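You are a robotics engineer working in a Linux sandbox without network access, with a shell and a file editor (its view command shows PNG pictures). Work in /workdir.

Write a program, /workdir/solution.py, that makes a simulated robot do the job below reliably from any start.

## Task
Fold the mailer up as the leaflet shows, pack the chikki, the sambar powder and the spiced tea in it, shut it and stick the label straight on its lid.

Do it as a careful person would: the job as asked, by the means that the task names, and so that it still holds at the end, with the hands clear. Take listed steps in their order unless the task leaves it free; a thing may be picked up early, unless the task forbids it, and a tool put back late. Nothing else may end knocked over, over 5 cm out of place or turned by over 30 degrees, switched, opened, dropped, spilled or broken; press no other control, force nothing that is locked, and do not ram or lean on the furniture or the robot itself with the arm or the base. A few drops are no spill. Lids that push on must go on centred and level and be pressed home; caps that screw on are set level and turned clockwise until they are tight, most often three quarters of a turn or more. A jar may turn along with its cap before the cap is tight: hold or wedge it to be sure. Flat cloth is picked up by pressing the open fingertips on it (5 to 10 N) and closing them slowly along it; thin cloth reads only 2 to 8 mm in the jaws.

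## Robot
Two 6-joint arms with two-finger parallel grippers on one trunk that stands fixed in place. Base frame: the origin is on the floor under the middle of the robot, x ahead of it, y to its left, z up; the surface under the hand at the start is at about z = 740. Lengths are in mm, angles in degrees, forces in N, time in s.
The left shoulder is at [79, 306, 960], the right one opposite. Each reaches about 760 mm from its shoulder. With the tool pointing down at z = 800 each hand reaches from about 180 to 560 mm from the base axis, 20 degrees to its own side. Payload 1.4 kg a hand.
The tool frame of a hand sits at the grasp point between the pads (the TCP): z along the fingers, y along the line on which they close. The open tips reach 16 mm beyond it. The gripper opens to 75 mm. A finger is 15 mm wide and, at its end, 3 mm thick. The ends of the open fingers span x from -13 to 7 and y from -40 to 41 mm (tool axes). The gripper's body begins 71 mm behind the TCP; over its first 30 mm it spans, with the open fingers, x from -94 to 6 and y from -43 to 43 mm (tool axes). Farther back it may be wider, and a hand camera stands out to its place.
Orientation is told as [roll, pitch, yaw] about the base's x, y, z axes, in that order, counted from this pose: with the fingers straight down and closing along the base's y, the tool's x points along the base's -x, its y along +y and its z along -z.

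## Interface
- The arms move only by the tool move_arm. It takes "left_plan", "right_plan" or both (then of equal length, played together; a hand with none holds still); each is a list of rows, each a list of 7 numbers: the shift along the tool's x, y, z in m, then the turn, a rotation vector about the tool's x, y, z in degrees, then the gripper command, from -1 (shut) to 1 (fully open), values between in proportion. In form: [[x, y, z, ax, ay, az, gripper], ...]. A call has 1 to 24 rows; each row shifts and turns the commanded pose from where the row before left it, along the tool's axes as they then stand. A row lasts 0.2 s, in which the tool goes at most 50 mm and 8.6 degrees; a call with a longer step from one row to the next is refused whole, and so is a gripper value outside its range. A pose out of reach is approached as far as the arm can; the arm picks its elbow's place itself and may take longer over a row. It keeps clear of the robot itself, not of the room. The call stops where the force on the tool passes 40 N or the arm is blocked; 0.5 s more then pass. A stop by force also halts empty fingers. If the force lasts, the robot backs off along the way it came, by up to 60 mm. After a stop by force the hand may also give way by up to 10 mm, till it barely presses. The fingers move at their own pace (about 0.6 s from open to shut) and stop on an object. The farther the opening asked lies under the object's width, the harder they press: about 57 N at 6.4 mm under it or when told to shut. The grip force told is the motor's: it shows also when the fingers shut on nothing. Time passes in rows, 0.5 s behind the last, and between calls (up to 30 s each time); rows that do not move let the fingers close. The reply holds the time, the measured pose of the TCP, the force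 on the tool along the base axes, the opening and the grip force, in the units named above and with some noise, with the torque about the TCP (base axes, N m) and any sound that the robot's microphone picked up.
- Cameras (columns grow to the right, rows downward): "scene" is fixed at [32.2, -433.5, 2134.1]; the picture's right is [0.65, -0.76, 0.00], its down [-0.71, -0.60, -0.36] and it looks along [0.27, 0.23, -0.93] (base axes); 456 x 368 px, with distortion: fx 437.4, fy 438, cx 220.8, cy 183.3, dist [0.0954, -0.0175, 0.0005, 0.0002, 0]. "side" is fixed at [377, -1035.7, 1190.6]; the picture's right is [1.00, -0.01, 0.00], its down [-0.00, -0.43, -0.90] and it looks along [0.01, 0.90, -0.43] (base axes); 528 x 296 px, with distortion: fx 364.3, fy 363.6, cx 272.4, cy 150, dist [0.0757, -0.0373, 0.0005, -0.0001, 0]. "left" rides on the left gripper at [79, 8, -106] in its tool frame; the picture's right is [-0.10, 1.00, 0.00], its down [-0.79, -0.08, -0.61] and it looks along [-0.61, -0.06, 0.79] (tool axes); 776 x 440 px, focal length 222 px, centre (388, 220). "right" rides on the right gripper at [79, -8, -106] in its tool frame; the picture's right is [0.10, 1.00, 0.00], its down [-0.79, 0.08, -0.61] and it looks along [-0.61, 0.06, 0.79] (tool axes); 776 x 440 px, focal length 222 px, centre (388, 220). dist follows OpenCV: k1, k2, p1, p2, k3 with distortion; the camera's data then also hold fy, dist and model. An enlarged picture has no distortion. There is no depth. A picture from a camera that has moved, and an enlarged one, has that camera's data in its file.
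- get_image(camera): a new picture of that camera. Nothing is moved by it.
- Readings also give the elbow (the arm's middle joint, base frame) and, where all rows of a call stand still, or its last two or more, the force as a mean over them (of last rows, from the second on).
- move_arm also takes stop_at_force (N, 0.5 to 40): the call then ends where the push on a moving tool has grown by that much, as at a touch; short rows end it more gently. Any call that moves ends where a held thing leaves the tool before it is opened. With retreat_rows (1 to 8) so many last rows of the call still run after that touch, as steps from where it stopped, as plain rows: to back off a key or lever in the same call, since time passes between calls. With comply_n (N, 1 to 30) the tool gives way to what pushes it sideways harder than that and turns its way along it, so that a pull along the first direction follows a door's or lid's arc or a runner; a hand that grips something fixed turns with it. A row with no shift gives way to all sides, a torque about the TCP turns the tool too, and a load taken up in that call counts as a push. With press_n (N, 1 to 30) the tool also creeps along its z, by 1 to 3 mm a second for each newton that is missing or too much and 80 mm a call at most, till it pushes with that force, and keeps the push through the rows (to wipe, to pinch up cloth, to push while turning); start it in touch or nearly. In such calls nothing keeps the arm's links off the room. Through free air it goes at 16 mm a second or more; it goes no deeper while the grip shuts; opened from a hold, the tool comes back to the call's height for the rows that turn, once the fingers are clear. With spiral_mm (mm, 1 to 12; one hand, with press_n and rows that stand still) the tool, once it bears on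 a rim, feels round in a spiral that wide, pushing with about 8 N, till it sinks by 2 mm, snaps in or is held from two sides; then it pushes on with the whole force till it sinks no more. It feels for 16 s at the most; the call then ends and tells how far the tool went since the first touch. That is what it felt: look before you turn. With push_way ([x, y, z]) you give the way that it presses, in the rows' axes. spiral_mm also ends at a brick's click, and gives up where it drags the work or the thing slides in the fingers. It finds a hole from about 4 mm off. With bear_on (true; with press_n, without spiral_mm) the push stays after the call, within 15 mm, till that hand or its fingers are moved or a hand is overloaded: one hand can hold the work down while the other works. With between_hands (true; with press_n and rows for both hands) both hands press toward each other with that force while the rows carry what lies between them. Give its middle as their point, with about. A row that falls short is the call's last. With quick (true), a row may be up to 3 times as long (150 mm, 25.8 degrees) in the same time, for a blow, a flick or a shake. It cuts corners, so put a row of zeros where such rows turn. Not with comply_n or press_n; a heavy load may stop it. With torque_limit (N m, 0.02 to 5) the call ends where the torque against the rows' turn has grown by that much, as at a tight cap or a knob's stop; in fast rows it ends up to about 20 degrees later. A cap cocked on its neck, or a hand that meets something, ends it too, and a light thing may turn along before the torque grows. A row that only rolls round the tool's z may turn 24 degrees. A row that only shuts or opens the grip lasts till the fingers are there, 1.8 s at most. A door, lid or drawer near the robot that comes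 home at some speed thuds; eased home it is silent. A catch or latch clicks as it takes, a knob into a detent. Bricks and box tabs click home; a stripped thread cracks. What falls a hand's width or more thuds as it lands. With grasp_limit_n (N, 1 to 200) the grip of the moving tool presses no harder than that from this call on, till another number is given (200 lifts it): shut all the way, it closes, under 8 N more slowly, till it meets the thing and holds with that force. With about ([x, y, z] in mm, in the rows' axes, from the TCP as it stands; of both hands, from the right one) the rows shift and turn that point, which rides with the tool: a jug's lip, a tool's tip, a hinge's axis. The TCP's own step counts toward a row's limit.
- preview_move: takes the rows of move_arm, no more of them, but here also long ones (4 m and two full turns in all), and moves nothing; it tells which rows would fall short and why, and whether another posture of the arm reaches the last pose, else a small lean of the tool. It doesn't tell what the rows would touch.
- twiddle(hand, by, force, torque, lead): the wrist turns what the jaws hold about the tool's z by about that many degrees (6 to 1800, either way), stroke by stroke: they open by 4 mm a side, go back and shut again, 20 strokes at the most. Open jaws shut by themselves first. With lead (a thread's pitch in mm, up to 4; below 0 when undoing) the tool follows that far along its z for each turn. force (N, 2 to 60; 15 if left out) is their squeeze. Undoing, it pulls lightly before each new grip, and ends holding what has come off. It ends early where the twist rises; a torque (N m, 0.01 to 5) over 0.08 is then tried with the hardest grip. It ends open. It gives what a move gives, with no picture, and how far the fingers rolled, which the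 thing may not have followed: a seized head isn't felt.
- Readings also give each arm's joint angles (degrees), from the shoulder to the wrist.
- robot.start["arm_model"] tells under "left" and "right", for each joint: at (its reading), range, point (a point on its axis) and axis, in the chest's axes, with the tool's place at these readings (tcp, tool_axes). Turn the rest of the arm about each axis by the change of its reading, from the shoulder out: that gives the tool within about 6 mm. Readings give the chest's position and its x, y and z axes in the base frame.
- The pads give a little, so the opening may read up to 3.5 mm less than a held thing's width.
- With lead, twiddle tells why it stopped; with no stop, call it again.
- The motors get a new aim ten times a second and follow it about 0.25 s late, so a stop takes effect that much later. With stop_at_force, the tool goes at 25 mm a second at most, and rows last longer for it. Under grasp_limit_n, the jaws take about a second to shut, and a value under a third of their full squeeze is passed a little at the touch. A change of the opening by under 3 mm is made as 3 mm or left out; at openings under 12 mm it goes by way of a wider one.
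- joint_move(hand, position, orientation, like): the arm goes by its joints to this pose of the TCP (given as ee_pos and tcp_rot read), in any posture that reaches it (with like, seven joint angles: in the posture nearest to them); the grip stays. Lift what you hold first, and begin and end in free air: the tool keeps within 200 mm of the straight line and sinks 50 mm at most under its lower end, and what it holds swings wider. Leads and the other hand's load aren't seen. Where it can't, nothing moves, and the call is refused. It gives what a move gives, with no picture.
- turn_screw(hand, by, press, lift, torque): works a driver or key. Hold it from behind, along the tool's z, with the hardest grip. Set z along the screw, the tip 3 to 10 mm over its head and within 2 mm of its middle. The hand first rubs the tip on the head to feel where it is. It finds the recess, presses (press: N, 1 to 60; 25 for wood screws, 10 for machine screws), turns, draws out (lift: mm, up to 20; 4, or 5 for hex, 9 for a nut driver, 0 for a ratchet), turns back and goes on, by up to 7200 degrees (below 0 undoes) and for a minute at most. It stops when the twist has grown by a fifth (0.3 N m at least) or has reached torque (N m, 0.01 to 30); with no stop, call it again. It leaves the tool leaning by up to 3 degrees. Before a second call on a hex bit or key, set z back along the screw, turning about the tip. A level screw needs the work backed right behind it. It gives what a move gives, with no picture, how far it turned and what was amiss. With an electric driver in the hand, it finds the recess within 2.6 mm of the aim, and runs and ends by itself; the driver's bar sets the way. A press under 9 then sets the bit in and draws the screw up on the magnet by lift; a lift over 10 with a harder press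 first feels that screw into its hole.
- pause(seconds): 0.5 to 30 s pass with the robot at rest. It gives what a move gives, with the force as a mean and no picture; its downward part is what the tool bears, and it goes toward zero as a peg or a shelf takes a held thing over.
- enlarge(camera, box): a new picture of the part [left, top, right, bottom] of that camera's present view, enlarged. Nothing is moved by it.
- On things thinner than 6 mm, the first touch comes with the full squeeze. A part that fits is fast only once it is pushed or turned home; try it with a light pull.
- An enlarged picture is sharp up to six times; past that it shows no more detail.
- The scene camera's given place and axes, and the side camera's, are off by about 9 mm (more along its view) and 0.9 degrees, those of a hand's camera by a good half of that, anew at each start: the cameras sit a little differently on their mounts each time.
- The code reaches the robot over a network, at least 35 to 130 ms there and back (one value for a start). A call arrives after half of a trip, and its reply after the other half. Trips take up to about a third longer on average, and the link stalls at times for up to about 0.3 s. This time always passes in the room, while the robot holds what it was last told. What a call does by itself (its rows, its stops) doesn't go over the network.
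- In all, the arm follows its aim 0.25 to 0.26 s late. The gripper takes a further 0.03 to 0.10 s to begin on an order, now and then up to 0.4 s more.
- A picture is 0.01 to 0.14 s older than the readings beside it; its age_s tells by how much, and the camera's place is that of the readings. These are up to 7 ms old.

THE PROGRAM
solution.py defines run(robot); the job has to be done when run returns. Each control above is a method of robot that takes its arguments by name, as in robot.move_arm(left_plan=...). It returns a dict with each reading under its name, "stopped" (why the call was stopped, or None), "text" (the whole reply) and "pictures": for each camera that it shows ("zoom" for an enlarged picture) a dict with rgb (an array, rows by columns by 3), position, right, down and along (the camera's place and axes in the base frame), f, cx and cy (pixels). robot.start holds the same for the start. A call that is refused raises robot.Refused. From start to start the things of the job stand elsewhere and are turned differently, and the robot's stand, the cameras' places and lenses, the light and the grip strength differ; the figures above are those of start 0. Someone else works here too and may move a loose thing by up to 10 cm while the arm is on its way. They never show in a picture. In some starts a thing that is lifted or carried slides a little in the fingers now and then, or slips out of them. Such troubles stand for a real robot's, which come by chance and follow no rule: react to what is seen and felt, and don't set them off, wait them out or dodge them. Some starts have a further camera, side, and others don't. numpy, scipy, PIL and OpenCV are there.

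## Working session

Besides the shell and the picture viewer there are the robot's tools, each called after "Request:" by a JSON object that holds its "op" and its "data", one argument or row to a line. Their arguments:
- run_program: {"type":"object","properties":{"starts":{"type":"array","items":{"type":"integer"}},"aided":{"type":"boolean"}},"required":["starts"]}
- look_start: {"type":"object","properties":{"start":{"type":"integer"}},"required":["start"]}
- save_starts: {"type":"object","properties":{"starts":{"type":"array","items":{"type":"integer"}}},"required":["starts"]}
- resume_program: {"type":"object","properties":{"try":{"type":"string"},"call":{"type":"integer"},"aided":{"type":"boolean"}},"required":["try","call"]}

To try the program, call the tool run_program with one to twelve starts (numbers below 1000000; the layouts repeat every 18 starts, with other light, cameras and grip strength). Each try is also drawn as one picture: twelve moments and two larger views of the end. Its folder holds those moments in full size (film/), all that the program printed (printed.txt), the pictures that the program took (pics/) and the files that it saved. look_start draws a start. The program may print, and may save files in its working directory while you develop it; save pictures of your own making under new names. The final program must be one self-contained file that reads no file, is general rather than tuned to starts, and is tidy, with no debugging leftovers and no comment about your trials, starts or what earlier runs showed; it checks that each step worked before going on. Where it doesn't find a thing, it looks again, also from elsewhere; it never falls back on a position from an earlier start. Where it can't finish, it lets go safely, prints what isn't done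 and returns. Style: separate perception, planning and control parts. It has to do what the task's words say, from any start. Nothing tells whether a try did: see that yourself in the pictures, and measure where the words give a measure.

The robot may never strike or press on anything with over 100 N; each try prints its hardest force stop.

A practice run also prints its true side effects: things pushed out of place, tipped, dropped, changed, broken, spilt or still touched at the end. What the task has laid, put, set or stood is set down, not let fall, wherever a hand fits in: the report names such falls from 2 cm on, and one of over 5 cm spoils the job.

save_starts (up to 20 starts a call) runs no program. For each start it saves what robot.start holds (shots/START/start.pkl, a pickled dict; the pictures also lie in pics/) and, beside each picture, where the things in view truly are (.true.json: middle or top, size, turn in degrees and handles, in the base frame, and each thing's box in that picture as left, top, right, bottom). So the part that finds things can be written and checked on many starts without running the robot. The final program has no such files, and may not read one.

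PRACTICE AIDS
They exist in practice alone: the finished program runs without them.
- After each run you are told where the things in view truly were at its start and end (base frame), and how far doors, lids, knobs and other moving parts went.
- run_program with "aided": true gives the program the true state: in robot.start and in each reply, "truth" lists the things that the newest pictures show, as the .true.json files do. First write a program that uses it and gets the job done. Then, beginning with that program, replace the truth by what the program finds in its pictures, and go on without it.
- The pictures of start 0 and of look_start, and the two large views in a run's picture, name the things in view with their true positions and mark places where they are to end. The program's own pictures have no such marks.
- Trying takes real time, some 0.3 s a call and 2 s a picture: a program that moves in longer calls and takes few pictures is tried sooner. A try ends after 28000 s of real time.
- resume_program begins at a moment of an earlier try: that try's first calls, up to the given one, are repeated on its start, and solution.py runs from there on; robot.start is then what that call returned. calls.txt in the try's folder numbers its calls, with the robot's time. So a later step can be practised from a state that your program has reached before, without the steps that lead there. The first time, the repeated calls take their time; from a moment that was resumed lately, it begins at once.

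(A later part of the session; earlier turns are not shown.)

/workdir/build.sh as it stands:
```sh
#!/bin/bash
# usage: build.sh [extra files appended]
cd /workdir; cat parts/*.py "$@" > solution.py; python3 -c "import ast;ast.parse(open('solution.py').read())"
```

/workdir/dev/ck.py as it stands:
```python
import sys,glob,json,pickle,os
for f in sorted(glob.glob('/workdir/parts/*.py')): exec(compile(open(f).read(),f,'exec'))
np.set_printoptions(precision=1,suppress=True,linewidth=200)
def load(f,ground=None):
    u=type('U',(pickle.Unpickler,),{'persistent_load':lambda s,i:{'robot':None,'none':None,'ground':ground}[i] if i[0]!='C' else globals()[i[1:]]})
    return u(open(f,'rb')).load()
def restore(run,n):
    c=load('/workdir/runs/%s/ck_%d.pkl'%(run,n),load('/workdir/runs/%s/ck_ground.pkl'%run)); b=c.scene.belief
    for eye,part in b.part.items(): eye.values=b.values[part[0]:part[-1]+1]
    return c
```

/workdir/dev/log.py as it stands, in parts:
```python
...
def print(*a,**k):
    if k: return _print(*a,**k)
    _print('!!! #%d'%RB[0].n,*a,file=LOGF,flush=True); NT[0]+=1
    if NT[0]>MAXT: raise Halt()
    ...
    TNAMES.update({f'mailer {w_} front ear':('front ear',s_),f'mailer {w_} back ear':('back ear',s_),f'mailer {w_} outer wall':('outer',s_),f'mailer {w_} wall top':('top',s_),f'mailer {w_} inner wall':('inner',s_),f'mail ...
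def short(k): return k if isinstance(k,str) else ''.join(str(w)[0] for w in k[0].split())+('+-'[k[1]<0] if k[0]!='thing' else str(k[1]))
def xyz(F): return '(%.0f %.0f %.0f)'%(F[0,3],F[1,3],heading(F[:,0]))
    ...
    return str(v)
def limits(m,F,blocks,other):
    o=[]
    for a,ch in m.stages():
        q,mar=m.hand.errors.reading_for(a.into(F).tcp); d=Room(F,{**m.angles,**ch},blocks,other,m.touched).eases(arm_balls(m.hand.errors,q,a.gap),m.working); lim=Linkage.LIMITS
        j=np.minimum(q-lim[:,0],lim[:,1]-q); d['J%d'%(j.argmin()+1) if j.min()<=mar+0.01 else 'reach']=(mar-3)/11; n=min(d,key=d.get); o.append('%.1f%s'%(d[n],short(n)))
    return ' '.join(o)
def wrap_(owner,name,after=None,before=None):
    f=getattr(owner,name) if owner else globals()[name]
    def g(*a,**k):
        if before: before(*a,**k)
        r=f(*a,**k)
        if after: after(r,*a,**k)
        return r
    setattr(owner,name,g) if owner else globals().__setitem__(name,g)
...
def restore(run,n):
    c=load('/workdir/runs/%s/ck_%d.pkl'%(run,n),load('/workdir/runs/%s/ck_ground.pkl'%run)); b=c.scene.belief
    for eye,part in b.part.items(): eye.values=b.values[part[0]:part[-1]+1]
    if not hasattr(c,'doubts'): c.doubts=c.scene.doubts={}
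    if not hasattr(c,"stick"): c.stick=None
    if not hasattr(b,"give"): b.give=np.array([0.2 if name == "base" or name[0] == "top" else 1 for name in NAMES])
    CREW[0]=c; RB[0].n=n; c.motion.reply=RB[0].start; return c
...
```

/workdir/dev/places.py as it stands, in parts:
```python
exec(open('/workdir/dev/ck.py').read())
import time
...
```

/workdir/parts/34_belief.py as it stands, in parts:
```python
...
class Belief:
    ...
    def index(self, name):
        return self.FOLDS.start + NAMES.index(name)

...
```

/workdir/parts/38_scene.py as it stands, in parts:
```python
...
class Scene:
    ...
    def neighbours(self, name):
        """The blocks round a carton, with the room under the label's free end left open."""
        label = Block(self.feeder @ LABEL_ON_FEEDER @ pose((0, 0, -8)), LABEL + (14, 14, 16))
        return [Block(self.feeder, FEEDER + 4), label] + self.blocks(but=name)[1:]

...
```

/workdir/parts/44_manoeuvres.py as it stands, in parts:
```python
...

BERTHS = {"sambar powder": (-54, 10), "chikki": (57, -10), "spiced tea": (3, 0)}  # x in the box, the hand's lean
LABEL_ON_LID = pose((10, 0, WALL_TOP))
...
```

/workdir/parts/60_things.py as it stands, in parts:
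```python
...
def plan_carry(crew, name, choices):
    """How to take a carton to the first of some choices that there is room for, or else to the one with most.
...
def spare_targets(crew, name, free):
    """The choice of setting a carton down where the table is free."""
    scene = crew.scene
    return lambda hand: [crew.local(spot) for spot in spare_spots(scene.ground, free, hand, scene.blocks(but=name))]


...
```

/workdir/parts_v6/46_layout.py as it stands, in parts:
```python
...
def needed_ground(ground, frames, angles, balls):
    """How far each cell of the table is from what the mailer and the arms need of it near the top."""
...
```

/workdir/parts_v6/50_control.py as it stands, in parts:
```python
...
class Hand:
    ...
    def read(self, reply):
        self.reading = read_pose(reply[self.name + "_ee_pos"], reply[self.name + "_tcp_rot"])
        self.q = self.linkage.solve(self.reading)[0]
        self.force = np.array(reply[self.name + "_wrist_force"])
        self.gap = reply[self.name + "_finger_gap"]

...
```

```bash
cd /workdir && cat dev/dry.py; tail -20 viz/dry4/log.txt | cut -c1-200
```

```text
import sys,os,glob
S=int(sys.argv[1]); os.makedirs('/workdir/viz/dry%d'%S,exist_ok=True); os.chdir('/workdir/viz/dry%d'%S)
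for f in sorted(glob.glob('/workdir/parts/*.py')): exec(compile(open(f).read(),f,'exec'))
import pickle
START=pickle.load(open('/workdir/shots/10/start.pkl','rb')); w=pickle.load(open('/workdir/dev/W.pkl','rb'))[S]
class Fake:
    class Refused(Exception): pass
    def __init__(s):
        s.start=START; s.T={h:read_pose(START[h+'_ee_pos'],START[h+'_tcp_rot']) for h in('left','right')}; s.g={'left':75,'right':75}; s.t=0
    def reply(s):
        r={'stopped':None,'text':'','clock':s.t}
        for h,T in s.T.items():
            g=s.g[h]; c=CREW[0]; hand=c.left if h=='left' else c.right
            r.update({h+'_ee_pos':T[:3,3],h+'_tcp_rot':told_angles(T),h+'_wrist_force':[0,0,0],h+'_finger_gap':max(g,2.1) if hand.load is None or not c.carry else c.carry.size[1]})
        return r
    def move_arm(s,left_plan=None,right_plan=None,**k):
        for h,p in (('left',left_plan),('right',right_plan)):
            for row in p or []:
                assert np.linalg.norm(row[:3])<=0.05 and np.linalg.norm(row[3:6])<=8.6 and len(p)<=24
                s.T[h]=s.T[h]@nudge(np.r_[np.array(row[:3])*1000,row[3:6]]); s.g[h]=(row[6]+1)*37.5
        s.t+=0.2*len(left_plan or right_plan)+0.6; return s.reply()
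    def pause(s,seconds): s.t+=seconds; return s.reply()
    def joint_move(s,**k): return s.reply()
class FS:
    def colours(s): return None
_req=require
def require(c,t):
    if t and ('shut on nothing' in t or 'slipped' in t or 'between the' in t): return
    _req(c,t)
Scene.snap=lambda s,h:FS()
def look(s,h,g=()): s.shot=FS(); s.belief.covariance*=0; return True
Scene.look=look; Scene.learn_fingertips=lambda *a:None; Scene.sharpen_carton=lambda s,n:True; Scene.find_label=lambda s,F,*a:(F,1)
def seek(s,*a): s.belief.values[2]=740; s.place_mailer(w['M'],1,1); return True
Scene.seek_mailer=seek
def things(s,*a):
    G=Ground.__new__(Ground); vars(G).update(w['G']); s.ground,s.feeder,s.leaflet=G,w['F'],Block(**w['leaf']); s.cartons.update({n:Block(**c) for n,c in w['C'].items()}); return []
Scene.find_things=things
def fc(s,sg,n,near=None,tumbled=False):
    F=s.frame@PUT[0]; s.cartons[n]=Block(pose((*F[:2,3],740),rot(EZ*heading(F[:,0]))),CARTONS[n]); return True
Scene.find_carton=fc; PUT=[None]
_sd=set_down
def set_down(c,in_box): PUT[0]=c.carry.variant[4]; _sd(c,in_box)
def expect_lid(s,back,slope,o): s.expect({'back':back,'lid':slope-back,**o},1)
Scene.expect_lid=expect_lid
exec(compile(open('/workdir/dev/log.py').read(),'log.py','exec'))
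Scene.fit=lambda *a:True
run(Fake())
  File "/workdir/parts/60_things.py", line 138, in <lambda>
    crew.ensure(f"moving the {name} aside", clear, lambda: move_carton(crew, name, spare_targets(crew, name, free)),
                                                           ~~~~~~~~~~~^^^^^^^^^^^^^^^^^^^^^^^^^^^^^^^^^^^^^^^^^^^^^
  File "log.py", line 56, in g
  File "/workdir/parts/60_things.py", line 117, in move_carton
    pick_up(crew, name, choices)
    ~~~~~~~^^^^^^^^^^^^^^^^^^^^^
  File "log.py", line 56, in g
  File "/workdir/parts/60_things.py", line 91, in pick_up
    crew.grip(hand, carry.take(source).but(gap=0), block.size[1] - 8, rows=6, grasp_limit_n=28)
    ~~~~~~~~~^^^^^^^^^^^^^^^^^^^^^^^^^^^^^^^^^^^^^^^^^^^^^^^^^^^^^^^^^^^^^^^^^^^^^^^^^^^^^^^^^^
  File "log.py", line 56, in g
  File "/workdir/parts/55_crew.py", line 102, in grip
    self.go(hand, *[aim] * rows, **options)
    ~~~~~~~^^^^^^^^^^^^^^^^^^^^^^^^^^^^^^^^
  File "log.py", line 57, in g
  File "log.py", line 76, in went
KeyError: 'left_grip_force'

END #16 t39 cpu10 E(419 102 -90)     
```

```bash
cd /workdir && sed -i "s/h+'_wrist_force':\[0,0,0\],/h+'_wrist_force':[0,0,0],h+'_grip_force':0,/; s/def set_down(c,in_box): PUT\[0\]=c.carry.variant\[4\]; _sd(c,in_box)/def set_down(c): PUT[0]=c.carry.target; _sd(c)/" dev/dry.py && python3 dev/dry.py 4; grep '!!!\|END\|CRASH' viz/dry4/log.txt | cut -c1-200; tail -32 viz/dry4/log.txt | cut -c1-150
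cat > /tmp/c.py <<'E'
exec(open('/workdir/dev/ck.py').read())
src=open('/workdir/dev/log.py').read(); exec(src[src.index('def short('):src.index('def xyz')]); exec(src[src.index('def limits('):src.index('def wrap_(')])
for run,k,n in (('087_start7',34,'spiced tea'),('087_start12',230,'chikki')):
    c=restore(run,k); scene=c.scene
    aside = spare_targets(c, n, needed_ground(scene.ground, [c.frame], c.angles, c.needed))
    m=plan_carry(c,n,[aside]); print(m.hand.name,m.variant[:5],limits(m,c.frame,scene.neighbours(n),None))
E
python3 /tmp/c.py
```

```text
END #497 t1039 cpu68 E(360 5 -90) front=88/0 back=88/0 lid=88/0 flap=92/0 fe+=90/0 be+=90/0 w+=91/0 o+=90/0 t+=85/0 i+=95/0 fe-=90/0 be-=90/0 w-=91/0 o-=90/0 t-=85/0 i-=95/0    
   choose Press L 1.30 ([10. 28. 66.],t15>-180,c159) 
     #474 go R [ 10.  -6. 136.] e [ 1.5 -1.4 -3.5] trim [-1.2  1.1  2.8] F [0. 0. 0.] g2.1/0 
     #475 go R [ 10.  -6. 130.] e [-1.   2.   1.2] trim [-0.4 -0.5  1.8] F [0. 0. 0.] g2.1/0 
     #476 go R [ 10.  -10.2 120. ] e [ 1.3 -1.9 -1.6] trim [-1.   0.4  2.6] F [0. 0. 0.] g2.1/0 
     #477 go R [ 10.  -17.8 111. ] e [ 0.7 -1.  -0.7] trim [-1.4  0.9  3. ] F [0. 0. 0.] g2.1/0 
     #478 go R [ 10.  -25.5  98. ] e [ 0.5 -0.5 -0.3] trim [-1.6  1.2  3.1] F [0. 0. 0.] g2.1/0 
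     #479 go R [ 10. -30.  86.] e [ 0.4 -0.3 -0. ] trim [-1.8  1.3  3.1] F [0. 0. 0.] g2.1/0 
     #481 go L [10. 28. 76.] e [-1.3 -2.  -4.5] trim [1.  1.6 3.6] F [0. 0. 0.] g2.1/0 
     #482 go L [10. 28. 66.] e [-15.4 -16.  -25.2] trim [1.  1.6 3.6] F [0. 0. 0.] g2.1/0 
     #483 go R [ 10.  -31.8  78. ] e [ 0.3 -0.1  0. ] trim [-1.8  1.3  3.1] F [0. 0. 0.] g12.0/0 
     #484 go R [ 10.  -48.2  89.5] e [-1.   0.4  4.9] trim [-1.8  1.3  3.1] F [0. 0. 0.] g12.0/0 
     #485 go R [ 10.  -72.8 106.7] e [-4.3  1.3  7. ] trim [-1.8  1.3  3.1] F [0. 0. 0.] g12.0/0 
   park R
   -> 
== #486 t1011 cpu67 smooth_label L
   choose Press L 1.28 ([10.  0. 66.],t15>-180,c-159) 
     #487 go L [10.  0. 80.] e [-0.4  1.5  2.5] trim [1.  1.6 3.6] F [0. 0. 0.] g2.1/0 
     #488 go L [10.  0. 66.] e [-14.1 -10.  -22.6] trim [1.  1.6 3.6] F [0. 0. 0.] g2.1/0 
   choose Press L 1.11 ([ 10. -20.  66.],t15>-180,c-159) 
     #489 go L [ 10. -20.  80.] e [1.1 1.  4.8] trim [1.  1.6 3.6] F [0. 0. 0.] g2.1/0 
     #490 go L [ 10. -20.  66.] e [-13.6 -10.6 -21.3] trim [1.  1.6 3.6] F [0. 0. 0.] g2.1/0 
   choose Press L 0.98 ([ 10. -36.  66.],t15>-180,c-159) 
     #491 go L [ 10. -36.  80.] e [1.  1.  4.8] trim [1.  1.6 3.6] F [0. 0. 0.] g2.1/0 
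     #492 go L [ 10. -36.  66.] e [-14.  -10.1 -20.3] trim [1.  1.6 3.6] F [0. 0. 0.] g2.1/0 
     #493 go L [ -0.4 -36.  109.6] e [2.1 3.3 7.8] trim [1.  1.6 3.6] F [0. 0. 0.] g24.1 
   -> 
   park L
    label 1.00 (360 -5 -90) 
   -> 
   park L
   park R
END #497 t1039 cpu68 E(360 5 -90) front=88/0 back=88/0 lid=88/0 flap=92/0 fe+=90/0 be+=90/0 w+=91/0 o+=90/0 t+=85/0 i+=95/0 fe-=90/0 be-=90/0 w-=91/0 
left (-40, 0, 0, 25, 0) 1.2t1 1.3reach 1.7table 1.9robot
right (10, 0, 0, 25, 0.3) 1.2t0 1.3J6 2.3J4 1.1J4
```

```bash
cd /workdir && cp -r parts parts_v7 && ./build.sh dev/log.py
```

```text
(no output)
```

Request:
{"op": "run_program", "data": {
  "starts": [19,21,26,29,33,35,24,25,27,30,32,34],
  "aided": true
}}

```text
start 19: the program ran to its end; ended at 789 s after 428 calls; force stops 1, the hardest at 40 N; side effects: none; picture: runs/092_start19/film.png
truly, at the start (base frame, mm): mailer middle [424.0, -67.0, 741.0], turned -70.0 degrees; chikki middle [374.0, -493.0, 749.0], turned -108.0 degrees; mailer inside top [428.0, -66.0, 743.0], turned -70.0 degrees; sambar powder middle [593.0, 218.0, 751.0], turned 149.0 degrees; spiced tea middle [491.0, -373.0, 751.0], turned -46.0 degrees; label middle [601.0, -313.0, 815.0], turned -73.0 degrees; mailer left front ear middle [299.0, 16.0, 741.0], turned to -0.0 degrees (shut 90.0, open 0.0); mailer right front ear middle [382.0, -212.0, 741.0], turned to -0.0 degrees (shut 90.0, open 0.0); mailer left outer wall middle [380.0, 55.0, 741.0], turned to -0.0 degrees (shut 90.0, open 0.0); mailer left wall top middle [368.0, 88.0, 741.0], turned to 0.0 degrees (shut 90.0, open 0.0); mailer left inner wall middle [356.0, 120.0, 741.0], turned to 0.0 degrees (shut 90.0, open 0.0); mailer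 front wall middle [339.0, -98.0, 741.0], turned to 0.0 degrees (shut 90.0, open 0.0); mailer right outer wall middle [468.0, -190.0, 741.0], turned to -0.0 degrees (shut 90.0, open 0.0); mailer right wall top middle [480.0, -222.0, 741.0], turned to 0.0 degrees (shut 90.0, open 0.0); mailer right inner wall middle [492.0, -255.0, 741.0], turned to 0.0 degrees (shut 90.0, open 0.0); mailer left back ear middle [466.0, 77.0, 741.0], turned to 0.0 degrees (shut 90.0, open 0.0)
truly, at the end (base frame, mm): mailer middle [418.0, 43.0, 741.0], turned -102.0 degrees; chikki middle [374.0, -493.0, 749.0], turned -108.0 degrees; mailer inside top [422.0, 42.0, 743.0], turned -102.0 degrees; sambar powder middle [393.0, 413.0, 751.0], turned -161.0 degrees; spiced tea middle [491.0, -373.0, 751.0], turned -46.0 degrees; label middle [601.0, -313.0, 815.0], turned -73.0 degrees; mailer left inner wall middle [458.0, 226.0, 786.0], turned to 18.5 degrees (shut 90.0, open 0.0); mailer right lid wing middle [477.0, -83.0, 858.0], turned to 0.0 degrees (shut 90.0, open 0.0); mailer left wall top middle [452.0, 200.0, 765.0], turned to 1.2 degrees (shut 90.0, open 0.0); mailer left front ear middle [406.0, 145.0, 773.0], turned to 84.5 degrees (shut 90.0, open 0.0); mailer left outer wall middle [445.0, 168.0, 753.0], turned to 20.5 degrees (shut 90.0, open 0.0); mailer right wall top middle [397.0, -50.0, 805.0], turned to 81.8 degrees (shut 90.0, open 0.0); mailer left lid wing middle [521.0, 133.0, 859.0], turned to 10.6 degrees (shut 90.0, open 0.0); mailer right back ear middle [431.0, -57.0, 773.0], turned to 89.5 degrees (shut 90.0, open 0.0); mailer right outer wall middle [397.0, -53.0, 773.0], turned to 89.6 degrees (shut 90.0, open 0.0); mailer left back ear middle [474.0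, 135.0, 773.0], turned to 74.2 degrees (shut 90.0, open 0.0)
truly, parts that move: mailer left front ear turns from 90 (shut) to 0 (open) degrees: -0 at the start, -26.7 to 145.8 on the way, 84.5 at the end; mailer right front ear turns from 90 (shut) to 0 (open) degrees: -0 at the start, -26.7 to 145.7 on the way, 89.5 at the end; mailer left outer wall turns from 90 (shut) to 0 (open) degrees: -0 at the start, -0.2 to 87.7 on the way, 20.5 at the end; mailer left wall top turns from 90 (shut) to 0 (open) degrees: 0 at the start, -2.5 to 6.7 on the way, 1.2 at the end; mailer left inner wall turns from 90 (shut) to 0 (open) degrees: 0 at the start, 0 to 39 on the way, 18.5 at the end; mailer front wall turns from 90 (shut) to 0 (open) degrees: 0 at the start, 0 to 146 on the way, 88.2 at the end; mailer right outer wall turns from 90 (shut) to 0 (open) degrees: -0 at the start, -0.1 to 90.4 on the way, 89.6 at the end; mailer right wall top turns from 90 (shut) to 0 (open) degrees: 0 at the start, -2.3 to 95.8 on the way, 81.8 at the end

start 21: the program ran to its end; ended at 1155 s after 569 calls; force stops 0; side effects: spiced tea was let fall 3 cm into its place; picture: runs/092_start21/film.png
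truly, at the start (base frame, mm): mailer middle [389.0, -1.0, 741.0], turned -39.0 degrees; chikki middle [419.0, -432.0, 749.0], turned -17.0 degrees; mailer inside top [391.0, 2.0, 743.0], turned -39.0 degrees; sambar powder middle [328.0, 332.0, 751.0], turned 81.0 degrees; spiced tea middle [372.0, -272.0, 751.0], turned -99.0 degrees; label middle [561.0, -347.0, 815.0], turned -82.0 degrees; mailer left front ear middle [239.0, 7.0, 741.0], turned to -0.0 degrees (shut 90.0, open 0.0); mailer left outer wall middle [288.0, 81.0, 741.0], turned to -0.0 degrees (shut 90.0, open 0.0); mailer left wall top middle [261.0, 103.0, 741.0], turned to -0.0 degrees (shut 90.0, open 0.0); mailer left inner wall middle [235.0, 125.0, 741.0], turned to -0.0 degrees (shut 90.0, open 0.0); mailer left back ear middle [352.0, 145.0, 741.0], turned to 0.0 degrees (shut 90.0, open 0.0); mailer front wall middle [332.0, -71.0, 741.0], turned to 0.0 degrees (shut 90.0, open 0.0); mailer back wall middle [446.0, 69.0, 741.0], turned to -0.0 degrees (shut 90.0, open 0.0); mailer right front ear middle [426.0, -147.0, 741.0], turned to -0.0 degrees (shut 90.0, open 0.0); mailer left lid wing middle [417.0, 208.0, 741.0], turned to 0.0 degrees (shut 90.0, open 0.0); mailer lid middle [502.0, 138.0, 741.0], turned to -0.0 degrees (shut 90.0, open 0.0)
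truly, at the end (base frame, mm): mailer middle [353.0, 7.0, 741.0], turned -88.0 degrees; chikki middle [351.0, -50.0, 752.0], turned 1.0 degrees; mailer inside top [357.0, 7.0, 743.0], turned -88.0 degrees; sambar powder middle [355.0, 58.0, 754.0], turned 2.0 degrees; spiced tea middle [356.0, 3.0, 754.0], turned 1.0 degrees; label middle [353.0, -1.0, 804.0], turned -88.0 degrees; mailer right wall top middle [356.0, -88.0, 805.0], turned to 87.1 degrees (shut 90.0, open 0.0); mailer left wall top middle [350.0, 102.0, 805.0], turned to 80.7 degrees (shut 90.0, open 0.0); mailer right outer wall middle [356.0, -91.0, 773.0], turned to 89.6 degrees (shut 90.0, open 0.0); mailer right front ear middle [323.0, -89.0, 772.0], turned to 89.5 degrees (shut 90.0, open 0.0); mailer right inner wall middle [356.0, -84.0, 774.0], turned to 92.2 degrees (shut 90.0, open 0.0); mailer left outer wall middle [350.0, 106.0, 773.0], turned to 89.6 degrees (shut 90.0, open 0.0); mailer right lid wing middle [356.0, -79.0, 779.0], turned to 92.7 degrees (shut 90.0, open 0.0); mailer right back ear middle [388.0, -87.0, 771.0], turned to 89.5 degrees (shut 90.0, open 0.0); mailer left inner wall middle [351.0, 99.0, 775.0], turned to 98.6 degrees (shut 90.0, open 0.0); mailer left front ear middle [317.0, 101.0, 772.0], turned to 89.5 degrees (shut 90.0, open 0.0)
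truly, parts that move: mailer left front ear turns from 90 (shut) to 0 (open) degrees: -0 at the start, -31 to 144.2 on the way, 89.5 at the end; mailer left outer wall turns from 90 (shut) to 0 (open) degrees: -0 at the start, -0.1 to 90.4 on the way, 89.6 at the end; mailer left wall top turns from 90 (shut) to 0 (open) degrees: -0 at the start, -1.2 to 98.6 on the way, 80.7 at the end; mailer left inner wall turns from 90 (shut) to 0 (open) degrees: -0 at the start, -0 to 108.2 on the way, 98.6 at the end; mailer left back ear turns from 90 (shut) to 0 (open) degrees: 0 at the start, -0.7 to 121.7 on the way, 89.5 at the end; mailer front wall turns from 90 (shut) to 0 (open) degrees: 0 at the start, 0 to 147.7 on the way, 89.3 at the end; mailer back wall turns from 90 (shut) to 0 (open) degrees: -0 at the start, -0.1 to 125.3 on the way, 91.1 at the end; mailer right front ear turns from 90 (shut) to 0 (open) degrees: -0 at the start, -31 to 145.8 on the way, 89.5 at the end

start 26: the program ran to its end; ended at 922 s after 434 calls; force stops 0; side effects: parcel left side is still touched; parcel sambar is still touched; picture: runs/092_start26/film.png
truly, at the start (base frame, mm): mailer middle [387.0, -25.0, 741.0], turned -71.0 degrees; chikki middle [401.0, -484.0, 749.0], turned 68.0 degrees; mailer inside top [391.0, -23.0, 743.0], turned -71.0 degrees; sambar powder middle [386.0, 279.0, 751.0], turned -55.0 degrees; spiced tea middle [585.0, -240.0, 751.0], turned -62.0 degrees; label middle [551.0, -395.0, 815.0], turned -90.0 degrees; mailer left front ear middle [264.0, 62.0, 741.0], turned to -0.0 degrees (shut 90.0, open 0.0); mailer left outer wall middle [345.0, 99.0, 741.0], turned to -0.0 degrees (shut 90.0, open 0.0);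 mailer front wall middle [301.0, -53.0, 741.0], turned to 0.0 degrees (shut 90.0, open 0.0); mailer left wall top middle [334.0, 132.0, 741.0], turned to 0.0 degrees (shut 90.0, open 0.0); mailer left inner wall middle [323.0, 164.0, 741.0], turned to 0.0 degrees (shut 90.0, open 0.0); mailer left back ear middle [433.0, 119.0, 741.0], turned to 0.0 degrees (shut 90.0, open 0.0); mailer back wall middle [473.0, 4.0, 741.0], turned to -0.0 degrees (shut 90.0, open 0.0); mailer right front ear middle [341.0, -168.0, 741.0], turned to -0.0 degrees (shut 90.0, open 0.0); mailer right outer wall middle [428.0, -148.0, 741.0], turned to -0.0 degrees (shut 90.0, open 0.0); mailer right inner wall middle [450.0, -213.0, 741.0], turned to 0.0 degrees (shut 90.0, open 0.0)
truly, at the end (base frame, mm): mailer middle [337.0, -20.0, 826.0], turned -93.0 degrees; chikki middle [401.0, -484.0, 749.0], turned 68.0 degrees; mailer inside top [341.0, -20.0, 828.0], turned -93.0 degrees; sambar powder middle [344.0, 42.0, 854.0], turned -3.0 degrees; spiced tea middle [585.0, -240.0, 751.0], turned -62.0 degrees; label middle [551.0, -395.0, 815.0], turned -90.0 degrees; mailer left inner wall middle [343.0, 64.0, 876.0], turned to 93.5 degrees (shut 90.0, open 0.0); mailer left outer wall middle [344.0, 70.0, 877.0], turned to 89.6 degrees (shut 90.0, open 0.0); mailer left front ear middle [311.0, 69.0, 876.0], turned to 89.5 degrees (shut 90.0, open 0.0); mailer left back ear middle [376.0, 65.0, 874.0], turned to 89.5 degrees (shut 90.0, open 0.0); mailer left wall top middle [344.0, 61.0, 907.0], turned to 87.0 degrees (shut 90.0, open 0.0); mailer front wall middle [279.0, -23.0, 858.0], turned to 89.7 degrees (shut 90.0, open 0.0); mailer back wall middle [397.0, -29.0, 856.0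], turned to 89.5 degrees (shut 90.0, open 0.0); mailer right lid wing middle [418.0, -156.0, 915.0], turned to -1.2 degrees (shut 90.0, open 0.0); mailer right wall top middle [333.0, -126.0, 869.0], turned to 87.3 degrees (shut 90.0, open 0.0); mailer right outer wall middle [332.0, -123.0, 838.0], turned to 89.6 degrees (shut 90.0, open 0.0)
truly, parts that move: mailer left front ear turns from 90 (shut) to 0 (open) degrees: -0 at the start, -70.8 to 146.1 on the way, 89.5 at the end; mailer left outer wall turns from 90 (shut) to 0 (open) degrees: -0 at the start, -0.2 to 90.4 on the way, 89.6 at the end; mailer front wall turns from 90 (shut) to 0 (open) degrees: 0 at the start, 0 to 158.8 on the way, 89.7 at the end; mailer left wall top turns from 90 (shut) to 0 (open) degrees: 0 at the start, -2.8 to 98.5 on the way, 87 at the end; mailer left inner wall turns from 90 (shut) to 0 (open) degrees: 0 at the start, 0 to 110.9 on the way, 93.5 at the end; mailer left back ear turns from 90 (shut) to 0 (open) degrees: 0 at the start, -0.6 to 121.8 on the way, 89.5 at the end; mailer back wall turns from 90 (shut) to 0 (open) degrees: -0 at the start, -0.1 to 123.5 on the way, 89.5 at the end; mailer right front ear turns from 90 (shut) to 0 (open) degrees: -0 at the start, -70.8 to 146.5 on the way, 89.5 at the end

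start 29: the program ran to its end; ended at 1151 s after 607 calls; force stops 0; side effects: spiced tea was let fall 2 cm into its place; picture: runs/092_start29/film.png
truly, at the start (base frame, mm): mailer middle [364.0, 174.0, 741.0], turned -95.0 degrees; chikki middle [455.0, -329.0, 749.0], turned -60.0 degrees; mailer inside top [368.0, 173.0, 743.0], turned -95.0 degrees; sambar powder middle [303.0, 474.0, 751.0], turned 44.0 degrees; spiced tea middle [361.0, -221.0, 751.0], turned -166.0 degrees; label middle [531.0, -184.0, 815.0], turned -98.0 degrees; mailer front wall middle [274.0, 181.0, 741.0], turned to 0.0 degrees (shut 90.0, open 0.0); mailer right front ear middle [264.0, 61.0, 741.0], turned to -0.0 degrees (shut 90.0, open 0.0); mailer right outer wall middle [352.0, 44.0, 741.0], turned to -0.0 degrees (shut 90.0, open 0.0); mailer left front ear middle [286.0, 302.0, 741.0], turned to -0.0 degrees (shut 90.0, open 0.0); mailer back wall middle [454.0, 166.0, 741.0], turned to -0.0 degrees (shut 90.0, open 0.0); mailer left outer wall middle [375.0, 303.0, 741.0], turned to -0.0 degrees (shut 90.0, open 0.0); mailer right wall top middle [349.0, 9.0, 741.0], turned to 0.0 degrees (shut 90.0, open 0.0); mailer right inner wall middle [346.0, -25.0, 741.0], turned to 0.0 degrees (shut 90.0, open 0.0); mailer right back ear middle [442.0, 45.0, 741.0], turned to 0.0 degrees (shut 90.0, open 0.0); mailer left wall top middle [378.0, 338.0, 741.0], turned to 0.0 degrees (shut 90.0, open 0.0)
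truly, at the end (base frame, mm): mailer middle [381.0, 11.0, 741.0], turned -91.0 degrees; chikki middle [383.0, -45.0, 752.0], turned -1.0 degrees; mailer inside top [385.0, 11.0, 743.0], turned -91.0 degrees; sambar powder middle [383.0, 66.0, 754.0], turned 0.0 degrees; spiced tea middle [386.0, 8.0, 754.0], turned 179.0 degrees; label middle [381.0, 0.0, 804.0], turned -91.0 degrees; mailer right wall top middle [380.0, -84.0, 805.0], turned to 80.7 degrees (shut 90.0, open 0.0); mailer left wall top middle [383.0, 106.0, 805.0], turned to 86.3 degrees (shut 90.0, open 0.0); mailer right outer wall middle [380.0, -87.0, 773.0], turned to 89.6 degrees (shut 90.0, open 0.0); mailer left outer wall middle [383.0, 110.0, 773.0], turned to 89.6 degrees (shut 90.0, open 0.0); mailer left front ear middle [350.0, 107.0, 772.0], turned to 89.5 degrees (shut 90.0, open 0.0); mailer right inner wall middle [380.0, -80.0, 775.0], turned to 98.6 degrees (shut 90.0, open 0.0); mailer right front ear middle [347.0, -84.0, 772.0], turned to 89.5 degrees (shut 90.0, open 0.0); mailer right lid wing middle [381.0, -76.0, 779.0], turned to 90.5 degrees (shut 90.0, open 0.0); mailer left inner wall middle [383.0, 102.0, 774.0], turned to 93.0 degrees (shut 90.0, open 0.0); mailer right back ear middle [412.0, -84.0, 771.0], turned to 89.5 degrees (shut 90.0, open 0.0)
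truly, parts that move: mailer front wall turns from 90 (shut) to 0 (open) degrees: 0 at the start, 0 to 144.2 on the way, 89.3 at the end; mailer right front ear turns from 90 (shut) to 0 (open) degrees: -0 at the start, -21.5 to 141 on the way, 89.5 at the end; mailer right outer wall turns from 90 (shut) to 0 (open) degrees: -0 at the start, -0.2 to 90.4 on the way, 89.6 at the end; mailer left front ear turns from 90 (shut) to 0 (open) degrees: -0 at the start, -21.5 to 145.1 on the way, 89.5 at the end; mailer back wall turns from 90 (shut) to 0 (open) degrees: -0 at the start, -0.1 to 129 on the way, 91.1 at the end; mailer left outer wall turns from 90 (shut) to 0 (open) degrees: -0 at the start, -0.1 to 90.4 on the way, 89.6 at the end; mailer right wall top turns from 90 (shut) to 0 (open) degrees: 0 at the start, -2.2 to 83.6 on the way, 80.7 at the end; mailer right inner wall turns from 90 (shut) to 0 (open) degrees: 0 at the start, 0 to 109.3 on the way, 98.6 at the end

start 33: the program ran to its end; ended at 1073 s after 559 calls; force stops 0; side effects: none; picture: runs/092_start33/film.png
truly, at the start (base frame, mm): mailer middle [444.0, 128.0, 741.0], turned -117.0 degrees; chikki middle [377.0, -312.0, 749.0], turned 164.0 degrees; mailer inside top [448.0, 127.0, 743.0], turned -117.0 degrees; sambar powder middle [583.0, 437.0, 751.0], turned -77.0 degrees; spiced tea middle [447.0, -220.0, 751.0], turned 79.0 degrees; label middle [679.0, -191.0, 815.0], turned -108.0 degrees; mailer front wall middle [363.0, 169.0, 741.0], turned to 0.0 degrees (shut 90.0, open 0.0); mailer left front ear middle [419.0, 277.0, 741.0], turned to -0.0 degrees (shut 90.0, open 0.0); mailer right front ear middle [310.0, 60.0, 741.0], turned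 to -0.0 degrees (shut 90.0, open 0.0); mailer left outer wall middle [502.0, 245.0, 741.0], turned to -0.0 degrees (shut 90.0, open 0.0); mailer right outer wall middle [385.0, 12.0, 741.0], turned to -0.0 degrees (shut 90.0, open 0.0); mailer left wall top middle [518.0, 276.0, 741.0], turned to 0.0 degrees (shut 90.0, open 0.0); mailer back wall middle [525.0, 88.0, 741.0], turned to -0.0 degrees (shut 90.0, open 0.0); mailer right wall top middle [370.0, -19.0, 741.0], turned to 0.0 degrees (shut 90.0, open 0.0); mailer left inner wall middle [534.0, 306.0, 741.0], turned to 0.0 degrees (shut 90.0, open 0.0); mailer left back ear middle [578.0, 197.0, 741.0], turned to 0.0 degrees (shut 90.0, open 0.0)
truly, at the end (base frame, mm): mailer middle [356.0, 7.0, 741.0], turned -92.0 degrees; chikki middle [355.0, -54.0, 752.0], turned 179.0 degrees; mailer inside top [360.0, 6.0, 743.0], turned -92.0 degrees; sambar powder middle [362.0, 61.0, 754.0], turned 177.0 degrees; spiced tea middle [361.0, 1.0, 754.0], turned -2.0 degrees; label middle [356.0, -4.0, 804.0], turned -92.0 degrees; mailer right wall top middle [353.0, -89.0, 805.0], turned to 87.0 degrees (shut 90.0, open 0.0); mailer left wall top middle [359.0, 102.0, 805.0], turned to 85.7 degrees (shut 90.0, open 0.0); mailer right outer wall middle [353.0, -92.0, 773.0], turned to 89.6 degrees (shut 90.0, open 0.0); mailer left outer wall middle [360.0, 105.0, 773.0], turned to 89.6 degrees (shut 90.0, open 0.0); mailer right inner wall middle [353.0, -85.0, 774.0], turned to 92.3 degrees (shut 90.0, open 0.0); mailer right lid wing middle [354.0, -81.0, 779.0], turned to 89.1 degrees (shut 90.0, open 0.0); mailer right front ear middle [320.0, -87.0, 772.0], turned to 89.5 degrees (shut 90.0, open 0.0);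 mailer left front ear middle [326.0, 103.0, 772.0], turned to 89.5 degrees (shut 90.0, open 0.0); mailer left inner wall middle [359.0, 98.0, 774.0], turned to 93.7 degrees (shut 90.0, open 0.0); mailer right back ear middle [385.0, -90.0, 771.0], turned to 89.5 degrees (shut 90.0, open 0.0)
truly, parts that move: mailer front wall turns from 90 (shut) to 0 (open) degrees: 0 at the start, 0 to 148.1 on the way, 89.2 at the end; mailer left front ear turns from 90 (shut) to 0 (open) degrees: -0 at the start, -32.4 to 145.5 on the way, 89.5 at the end; mailer right front ear turns from 90 (shut) to 0 (open) degrees: -0 at the start, -32.4 to 147.3 on the way, 89.5 at the end; mailer left outer wall turns from 90 (shut) to 0 (open) degrees: -0 at the start, -0.1 to 90.4 on the way, 89.6 at the end; mailer right outer wall turns from 90 (shut) to 0 (open) degrees: -0 at the start, -0.1 to 90.4 on the way, 89.6 at the end; mailer left wall top turns from 90 (shut) to 0 (open) degrees: 0 at the start, -0.9 to 99 on the way, 85.7 at the end; mailer back wall turns from 90 (shut) to 0 (open) degrees: -0 at the start, -0.3 to 136 on the way, 91.1 at the end; mailer right wall top turns from 90 (shut) to 0 (open) degrees: 0 at the start, -1 to 98 on the way, 87 at the end

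start 35: the program ran to its end; ended at 1158 s after 601 calls; force stops 0; side effects: none; picture: runs/092_start35/film.png
truly, at the start (base frame, mm): mailer middle [362.0, 86.0, 741.0], turned -88.0 degrees; chikki middle [309.0, -381.0, 749.0], turned -14.0 degrees; mailer inside top [366.0, 86.0, 743.0], turned -88.0 degrees; sambar powder middle [441.0, 472.0, 751.0], turned 53.0 degrees; spiced tea middle [512.0, -349.0, 751.0], turned -102.0 degrees; label middle [502.0, -132.0, 815.0], turned -121.0 degrees; mailer front wall middle [272.0, 84.0, 741.0], turned to 0.0 degrees (shut 90.0, open 0.0); mailer left front ear middle [269.0, 205.0, 741.0], turned to -0.0 degrees (shut 90.0, open 0.0); mailer left outer wall middle [358.0, 216.0, 741.0], turned to -0.0 degrees (shut 90.0, open 0.0); mailer left wall top middle [357.0, 251.0, 741.0], turned to 0.0 degrees (shut 90.0, open 0.0); mailer back wall middle [453.0, 89.0, 741.0], turned to -0.0 degrees (shut 90.0, open 0.0); mailer left back ear middle [448.0, 210.0, 741.0], turned to 0.0 degrees (shut 90.0, open 0.0); mailer left inner wall middle [356.0, 285.0, 741.0], turned to 0.0 degrees (shut 90.0, open 0.0); mailer right front ear middle [276.0, -38.0, 741.0], turned to -0.0 degrees (shut 90.0, open 0.0); mailer right outer wall middle [366.0, -44.0, 741.0], turned to -0.0 degrees (shut 90.0, open 0.0); mailer right wall top middle [367.0, -79.0, 741.0], turned to 0.0 degrees (shut 90.0, open 0.0)
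truly, at the end (base frame, mm): mailer middle [362.0, -5.0, 741.0], turned -99.0 degrees; chikki middle [355.0, -64.0, 752.0], turned -7.0 degrees; mailer inside top [366.0, -6.0, 743.0], turned -99.0 degrees; sambar powder middle [372.0, 48.0, 754.0], turned -10.0 degrees; spiced tea middle [363.0, -9.0, 754.0], turned 171.0 degrees; label middle [502.0, -132.0, 815.0], turned -121.0 degrees; mailer right wall top middle [347.0, -99.0, 805.0], turned to 87.0 degrees (shut 90.0, open 0.0); mailer left wall top middle [377.0, 89.0, 805.0], turned to 86.4 degrees (shut 90.0, open 0.0); mailer right outer wall middle [346.0, -102.0, 773.0], turned to 89.6 degrees (shut 90.0, open 0.0); mailer left front ear middle [344.0, 94.0, 772.0], turned to 89.5 degrees (shut 90.0, open 0.0); mailer right back ear middle [378.0, -104.0, 771.0], turned to 89.5 degrees (shut 90.0, open 0.0); mailer right inner wall middle [347.0, -95.0, 774.0], turned to 92.3 degrees (shut 90.0, open 0.0); mailer left outer wall middle [377.0, 92.0, 773.0], turned to 89.6 degrees (shut 90.0, open 0.0); mailer right lid wing middle [349.0, -90.0, 779.0], turned to 93.1 degrees (shut 90.0, open 0.0); mailer right front ear middle [314.0, -94.0, 772.0], turned to 89.5 degrees (shut 90.0, open 0.0); mailer left inner wall middle [376.0, 85.0, 774.0], turned to 93.0 degrees (shut 90.0, open 0.0)
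truly, parts that move: mailer front wall turns from 90 (shut) to 0 (open) degrees: 0 at the start, 0 to 148.4 on the way, 89.2 at the end; mailer left front ear turns from 90 (shut) to 0 (open) degrees: -0 at the start, -33.7 to 146.2 on the way, 89.5 at the end; mailer left outer wall turns from 90 (shut) to 0 (open) degrees: -0 at the start, -0.1 to 90.4 on the way, 89.6 at the end; mailer left wall top turns from 90 (shut) to 0 (open) degrees: 0 at the start, -0.9 to 98.5 on the way, 86.4 at the end; mailer back wall turns from 90 (shut) to 0 (open) degrees: -0 at the start, -0.2 to 127 on the way, 91.2 at the end; mailer left back ear turns from 90 (shut) to 0 (open) degrees: 0 at the start, 0 to 122.1 on the way, 89.5 at the end; mailer left inner wall turns from 90 (shut) to 0 (open) degrees: 0 at the start, 0 to 111.4 on the way, 93 at the end; mailer right front ear turns from 90 (shut) to 0 (open) degrees: -0 at the start, -33.7 to 145.5 on the way, 89.5 at the end

start 24: the program ran to its end; ended at 1185 s after 613 calls; force stops 1, the hardest at 40 N; side effects: parcel label is still touched; picture: runs/092_start24/film.png
truly, at the start (base frame, mm): mailer middle [399.0, 138.0, 741.0], turned -125.0 degrees; chikki middle [264.0, -294.0, 749.0], turned 94.0 degrees; mailer inside top [402.0, 136.0, 743.0], turned -125.0 degrees; sambar powder middle [282.0, 369.0, 751.0], turned -91.0 degrees; spiced tea middle [569.0, -153.0, 751.0], turned -112.0 degrees; label middle [417.0, -302.0, 815.0], turned -82.0 degrees; mailer right front ear middle [257.0, 90.0, 741.0], turned to -0.0 degrees (shut 90.0, open 0.0); mailer front wall middle [325.0, 190.0, 741.0], turned to 0.0 degrees (shut 90.0, open 0.0); mailer right inner wall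 middle [285.0, -25.0, 741.0], turned to 0.0 degrees (shut 90.0, open 0.0); mailer right outer wall middle [324.0, 32.0, 741.0], turned to -0.0 degrees (shut 90.0, open 0.0); mailer right wall top middle [304.0, 3.0, 741.0], turned to 0.0 degrees (shut 90.0, open 0.0); mailer right back ear middle [402.0, -12.0, 741.0], turned to 0.0 degrees (shut 90.0, open 0.0); mailer back wall middle [473.0, 86.0, 741.0], turned to -0.0 degrees (shut 90.0, open 0.0); mailer right lid wing middle [483.0, -56.0, 741.0], turned to 0.0 degrees (shut 90.0, open 0.0); mailer left front ear middle [396.0, 289.0, 741.0], turned to -0.0 degrees (shut 90.0, open 0.0); mailer left outer wall middle [474.0, 244.0, 741.0], turned to -0.0 degrees (shut 90.0, open 0.0)
truly, at the end (base frame, mm): mailer middle [343.0, -3.0, 741.0], turned -103.0 degrees; chikki middle [333.0, -60.0, 752.0], turned 168.0 degrees; mailer inside top [347.0, -4.0, 743.0], turned -103.0 degrees; sambar powder middle [356.0, 50.0, 754.0], turned 166.0 degrees; spiced tea middle [346.0, -6.0, 754.0], turned 167.0 degrees; label middle [308.0, -249.0, 832.0], turned -90.0 degrees; mailer right wall top middle [323.0, -96.0, 805.0], turned to 84.8 degrees (shut 90.0, open 0.0); mailer left wall top middle [364.0, 90.0, 805.0], turned to 88.8 degrees (shut 90.0, open 0.0); label feeder middle [454.0, -297.0, 777.0], turned -83.0 degrees; mailer left front ear middle [332.0, 97.0, 772.0], turned to 89.5 degrees (shut 90.0, open 0.0); mailer right back ear middle [354.0, -103.0, 771.0], turned to 89.5 degrees (shut 90.0, open 0.0); mailer right outer wall middle [322.0, -99.0, 773.0], turned to 89.6 degrees (shut 90.0, open 0.0); mailer left outer wall middle [365.0, 93.0, 773.0], turned to 89.6 degrees (shut 90.0, open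 0.0); mailer right inner wall middle [323.0, -92.0, 774.0], turned to 94.6 degrees (shut 90.0, open 0.0); mailer right lid wing middle [325.0, -88.0, 779.0], turned to 91.4 degrees (shut 90.0, open 0.0); mailer left inner wall middle [363.0, 86.0, 774.0], turned to 90.5 degrees (shut 90.0, open 0.0)
truly, parts that move: mailer right front ear turns from 90 (shut) to 0 (open) degrees: -0 at the start, -23.4 to 145.8 on the way, 89.5 at the end; mailer front wall turns from 90 (shut) to 0 (open) degrees: 0 at the start, 0 to 144.9 on the way, 89.4 at the end; mailer right inner wall turns from 90 (shut) to 0 (open) degrees: 0 at the start, 0 to 110.4 on the way, 94.6 at the end; mailer right outer wall turns from 90 (shut) to 0 (open) degrees: -0 at the start, -0.2 to 90.4 on the way, 89.6 at the end; mailer right wall top turns from 90 (shut) to 0 (open) degrees: 0 at the start, -2.2 to 94.9 on the way, 84.8 at the end; mailer right back ear turns from 90 (shut) to 0 (open) degrees: 0 at the start, -1.2 to 121.5 on the way, 89.5 at the end; mailer back wall turns from 90 (shut) to 0 (open) degrees: -0 at the start, -0.2 to 132.4 on the way, 90.8 at the end; mailer right lid wing turns from 90 (shut) to 0 (open) degrees: 0 at the start, -0.1 to 157.6 on the way, 91.4 at the end

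start 25: the program ran to its end; ended at 429 s after 193 calls; force stops 0; side effects: parcel right inner is still touched; picture: runs/092_start25/film.png
truly, at the start (base frame, mm): mailer middle [401.0, 96.0, 741.0], turned -104.0 degrees; chikki middle [601.0, -348.0, 749.0], turned -152.0 degrees; mailer inside top [405.0, 95.0, 743.0], turned -104.0 degrees; sambar powder middle [580.0, 301.0, 751.0], turned -51.0 degrees; spiced tea middle [480.0, -154.0, 751.0], turned -28.0 degrees; label middle [569.0, -173.0, 815.0], turned -84.0 degrees; mailer front wall middle [314.0, 118.0, 741.0], turned to 0.0 degrees (shut 90.0, open 0.0); mailer left front ear middle [344.0, 236.0, 741.0], turned to -0.0 degrees (shut 90.0, open 0.0); mailer right front ear middle [285.0, 1.0, 741.0], turned to -0.0 degrees (shut 90.0, open 0.0); mailer left outer wall middle [433.0, 223.0, 741.0], turned to -0.0 degrees (shut 90.0, open 0.0); mailer right outer wall middle [370.0, -30.0, 741.0], turned to -0.0 degrees (shut 90.0, open 0.0); mailer left wall top middle [441.0, 256.0, 741.0], turned to 0.0 degrees (shut 90.0, open 0.0); mailer back wall middle [489.0, 74.0, 741.0], turned to -0.0 degrees (shut 90.0, open 0.0); mailer right wall top middle [361.0, -63.0, 741.0], turned to 0.0 degrees (shut 90.0, open 0.0); mailer left inner wall middle [450.0, 290.0, 741.0], turned to 0.0 degrees (shut 90.0, open 0.0); mailer left back ear middle [517.0, 192.0, 741.0], turned to 0.0 degrees (shut 90.0, open 0.0)
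truly, at the end (base frame, mm): mailer middle [360.0, 27.0, 787.0], turned -165.0 degrees; chikki middle [601.0, -348.0, 749.0], turned -152.0 degrees; mailer inside top [361.0, 23.0, 788.0], turned -165.0 degrees; sambar powder middle [373.0, 403.0, 751.0], turned 19.0 degrees; spiced tea middle [327.0, 544.0, 751.0], turned 41.0 degrees; label middle [569.0, -173.0, 815.0], turned -84.0 degrees; mailer right lid wing middle [299.0, -174.0, 794.0], turned to 0.4 degrees (shut 90.0, open 0.0); mailer lid middle [403.0, -145.0, 770.0], turned to 0.4 degrees (shut 90.0, open 0.0); mailer tuck flap middle [425.0, -228.0, 769.0], turned to 1.1 degrees (shut 90.0, open 0.0); mailer right back ear middle [268.0, -89.0, 805.0], turned to 15.0 degrees (shut 90.0, open 0.0); mailer back wall middle [380.0, -60.0, 773.0], turned to 11.4 degrees (shut 90.0, open 0.0); mailer front wall middle [355.0, 80.0, 830.0], turned to 87.0 degrees (shut 90.0, open 0.0); mailer left front ear middle [467.0, 115.0, 805.0], turned to -10.2 degrees (shut 90.0, open 0.0); mailer left lid wing middle [507.0, -118.0, 748.0], turned to 1.4 degrees (shut 90.0, open 0.0); mailer right front ear middle [240.0, 57.0, 856.0], turned to -17.6 degrees (shut 90.0, open 0.0); mailer right outer wall middle [237.0, -7.0, 816.0], turned to 2.7 degrees (shut 90.0, open 0.0)
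truly, parts that move: mailer front wall turns from 90 (shut) to 0 (open) degrees: 0 at the start, 0 to 149.1 on the way, 87 at the end; mailer left front ear turns from 90 (shut) to 0 (open) degrees: -0 at the start, -36.7 to 0.1 on the way, -10.2 at the end; mailer right front ear turns from 90 (shut) to 0 (open) degrees: -0 at the start, -36.7 to 0.1 on the way, -17.6 at the end; mailer left outer wall turns from 90 (shut) to 0 (open) degrees: -0 at the start, -0.1 to 0.7 on the way, 0.1 at the end; mailer right outer wall turns from 90 (shut) to 0 (open) degrees: -0 at the start, -22.7 to 5.5 on the way, 2.7 at the end; mailer left wall top turns from 90 (shut) to 0 (open) degrees: 0 at the start, -1.1 to 1 on the way, -0.8 at the end; mailer back wall turns from 90 (shut) to 0 (open) degrees: -0 at the start, -0.1 to 29.6 on the way, 11.4 at the end; mailer right wall top turns from 90 (shut) to 0 (open) degrees: 0 at the start, -1 to 4.3 on the way, 2.4 at the end

start 27: the program ran to its end; ended at 1262 s after 675 calls; force stops 0; side effects: parcel lid is still touched; parcel flap is still touched; picture: runs/092_start27/film.png
truly, at the start (base frame, mm): mailer middle [360.0, 124.0, 741.0], turned -100.0 degrees; chikki middle [529.0, -251.0, 749.0], turned -88.0 degrees; mailer inside top [364.0, 123.0, 743.0], turned -100.0 degrees; sambar powder middle [586.0, 450.0, 751.0], turned 4.0 degrees; spiced tea middle [407.0, -238.0, 751.0], turned 9.0 degrees; label middle [595.0, -59.0, 815.0], turned -125.0 degrees; mailer front wall middle [271.0, 138.0, 741.0], turned to 0.0 degrees (shut 90.0, open 0.0); mailer right front ear middle [252.0, 19.0, 742.0], turned to -0.0 degrees (shut 90.0, open 0.0); mailer left front ear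 middle [292.0, 258.0, 741.0], turned to 0.0 degrees (shut 90.0, open 0.0); mailer right outer wall middle [338.0, -5.0, 742.0], turned to 0.0 degrees (shut 90.0, open 0.0); mailer back wall middle [449.0, 109.0, 741.0], turned to -0.0 degrees (shut 90.0, open 0.0); mailer left outer wall middle [381.0, 252.0, 741.0], turned to 0.0 degrees (shut 90.0, open 0.0); mailer right wall top middle [332.0, -39.0, 742.0], turned to 0.0 degrees (shut 90.0, open 0.0); mailer left wall top middle [387.0, 286.0, 741.0], turned to -0.0 degrees (shut 90.0, open 0.0); mailer right back ear middle [428.0, -11.0, 741.0], turned to 0.0 degrees (shut 90.0, open 0.0); mailer left back ear middle [468.0, 228.0, 741.0], turned to 0.0 degrees (shut 90.0, open 0.0)
truly, at the end (base frame, mm): mailer middle [282.0, 7.0, 742.0], turned -120.0 degrees; chikki middle [256.0, -14.0, 752.0], turned 149.0 degrees; mailer inside top [285.0, 5.0, 743.0], turned -120.0 degrees; sambar powder middle [309.0, 66.0, 754.0], turned -30.0 degrees; spiced tea middle [278.0, 27.0, 754.0], turned -31.0 degrees; label middle [595.0, -59.0, 815.0], turned -125.0 degrees; mailer lid middle [322.0, -16.0, 861.0], turned to 9.5 degrees (shut 90.0, open 0.0); mailer tuck flap middle [292.0, 1.0, 930.0], turned to 51.3 degrees (shut 90.0, open 0.0); mailer left wall top middle [329.0, 90.0, 805.0], turned to 88.5 degrees (shut 90.0, open 0.0); mailer right lid wing middle [257.0, -86.0, 857.0], turned to 75.4 degrees (shut 90.0, open 0.0); mailer left front ear middle [300.0, 106.0, 772.0], turned to 89.5 degrees (shut 90.0, open 0.0); mailer left outer wall middle [330.0, 93.0, 773.0], turned to 89.6 degrees (shut 90.0, open 0.0); mailer left inner wall middle [327.0, 86.0, 774.0], turned to 90.8 degrees (shut 90.0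, open 0.0); mailer right wall top middle [235.0, -76.0, 804.0], turned to 94.9 degrees (shut 90.0, open 0.0); mailer back wall middle [332.0, -22.0, 773.0], turned to 91.2 degrees (shut 90.0, open 0.0); mailer left back ear middle [356.0, 74.0, 771.0], turned to 89.5 degrees (shut 90.0, open 0.0)
truly, parts that move: mailer front wall turns from 90 (shut) to 0 (open) degrees: 0 at the start, 0 to 147.8 on the way, 89.7 at the end; mailer right front ear turns from 90 (shut) to 0 (open) degrees: -0 at the start, -31.1 to 146.3 on the way, 89.5 at the end; mailer left front ear turns from 90 (shut) to 0 (open) degrees: 0 at the start, -31.1 to 144.1 on the way, 89.5 at the end; mailer right outer wall turns from 90 (shut) to 0 (open) degrees: 0 at the start, -0.2 to 90.4 on the way, 89.6 at the end; mailer back wall turns from 90 (shut) to 0 (open) degrees: -0 at the start, -0.2 to 108.7 on the way, 91.2 at the end; mailer left outer wall turns from 90 (shut) to 0 (open) degrees: 0 at the start, -0.1 to 90.4 on the way, 89.6 at the end; mailer right wall top turns from 90 (shut) to 0 (open) degrees: 0 at the start, -2.5 to 98.4 on the way, 94.9 at the end; mailer left wall top turns from 90 (shut) to 0 (open) degrees: -0 at the start, -1 to 98 on the way, 88.5 at the end

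start 30: the program ran to its end; ended at 1252 s after 625 calls; force stops 0; side effects: none; picture: runs/092_start30/film.png
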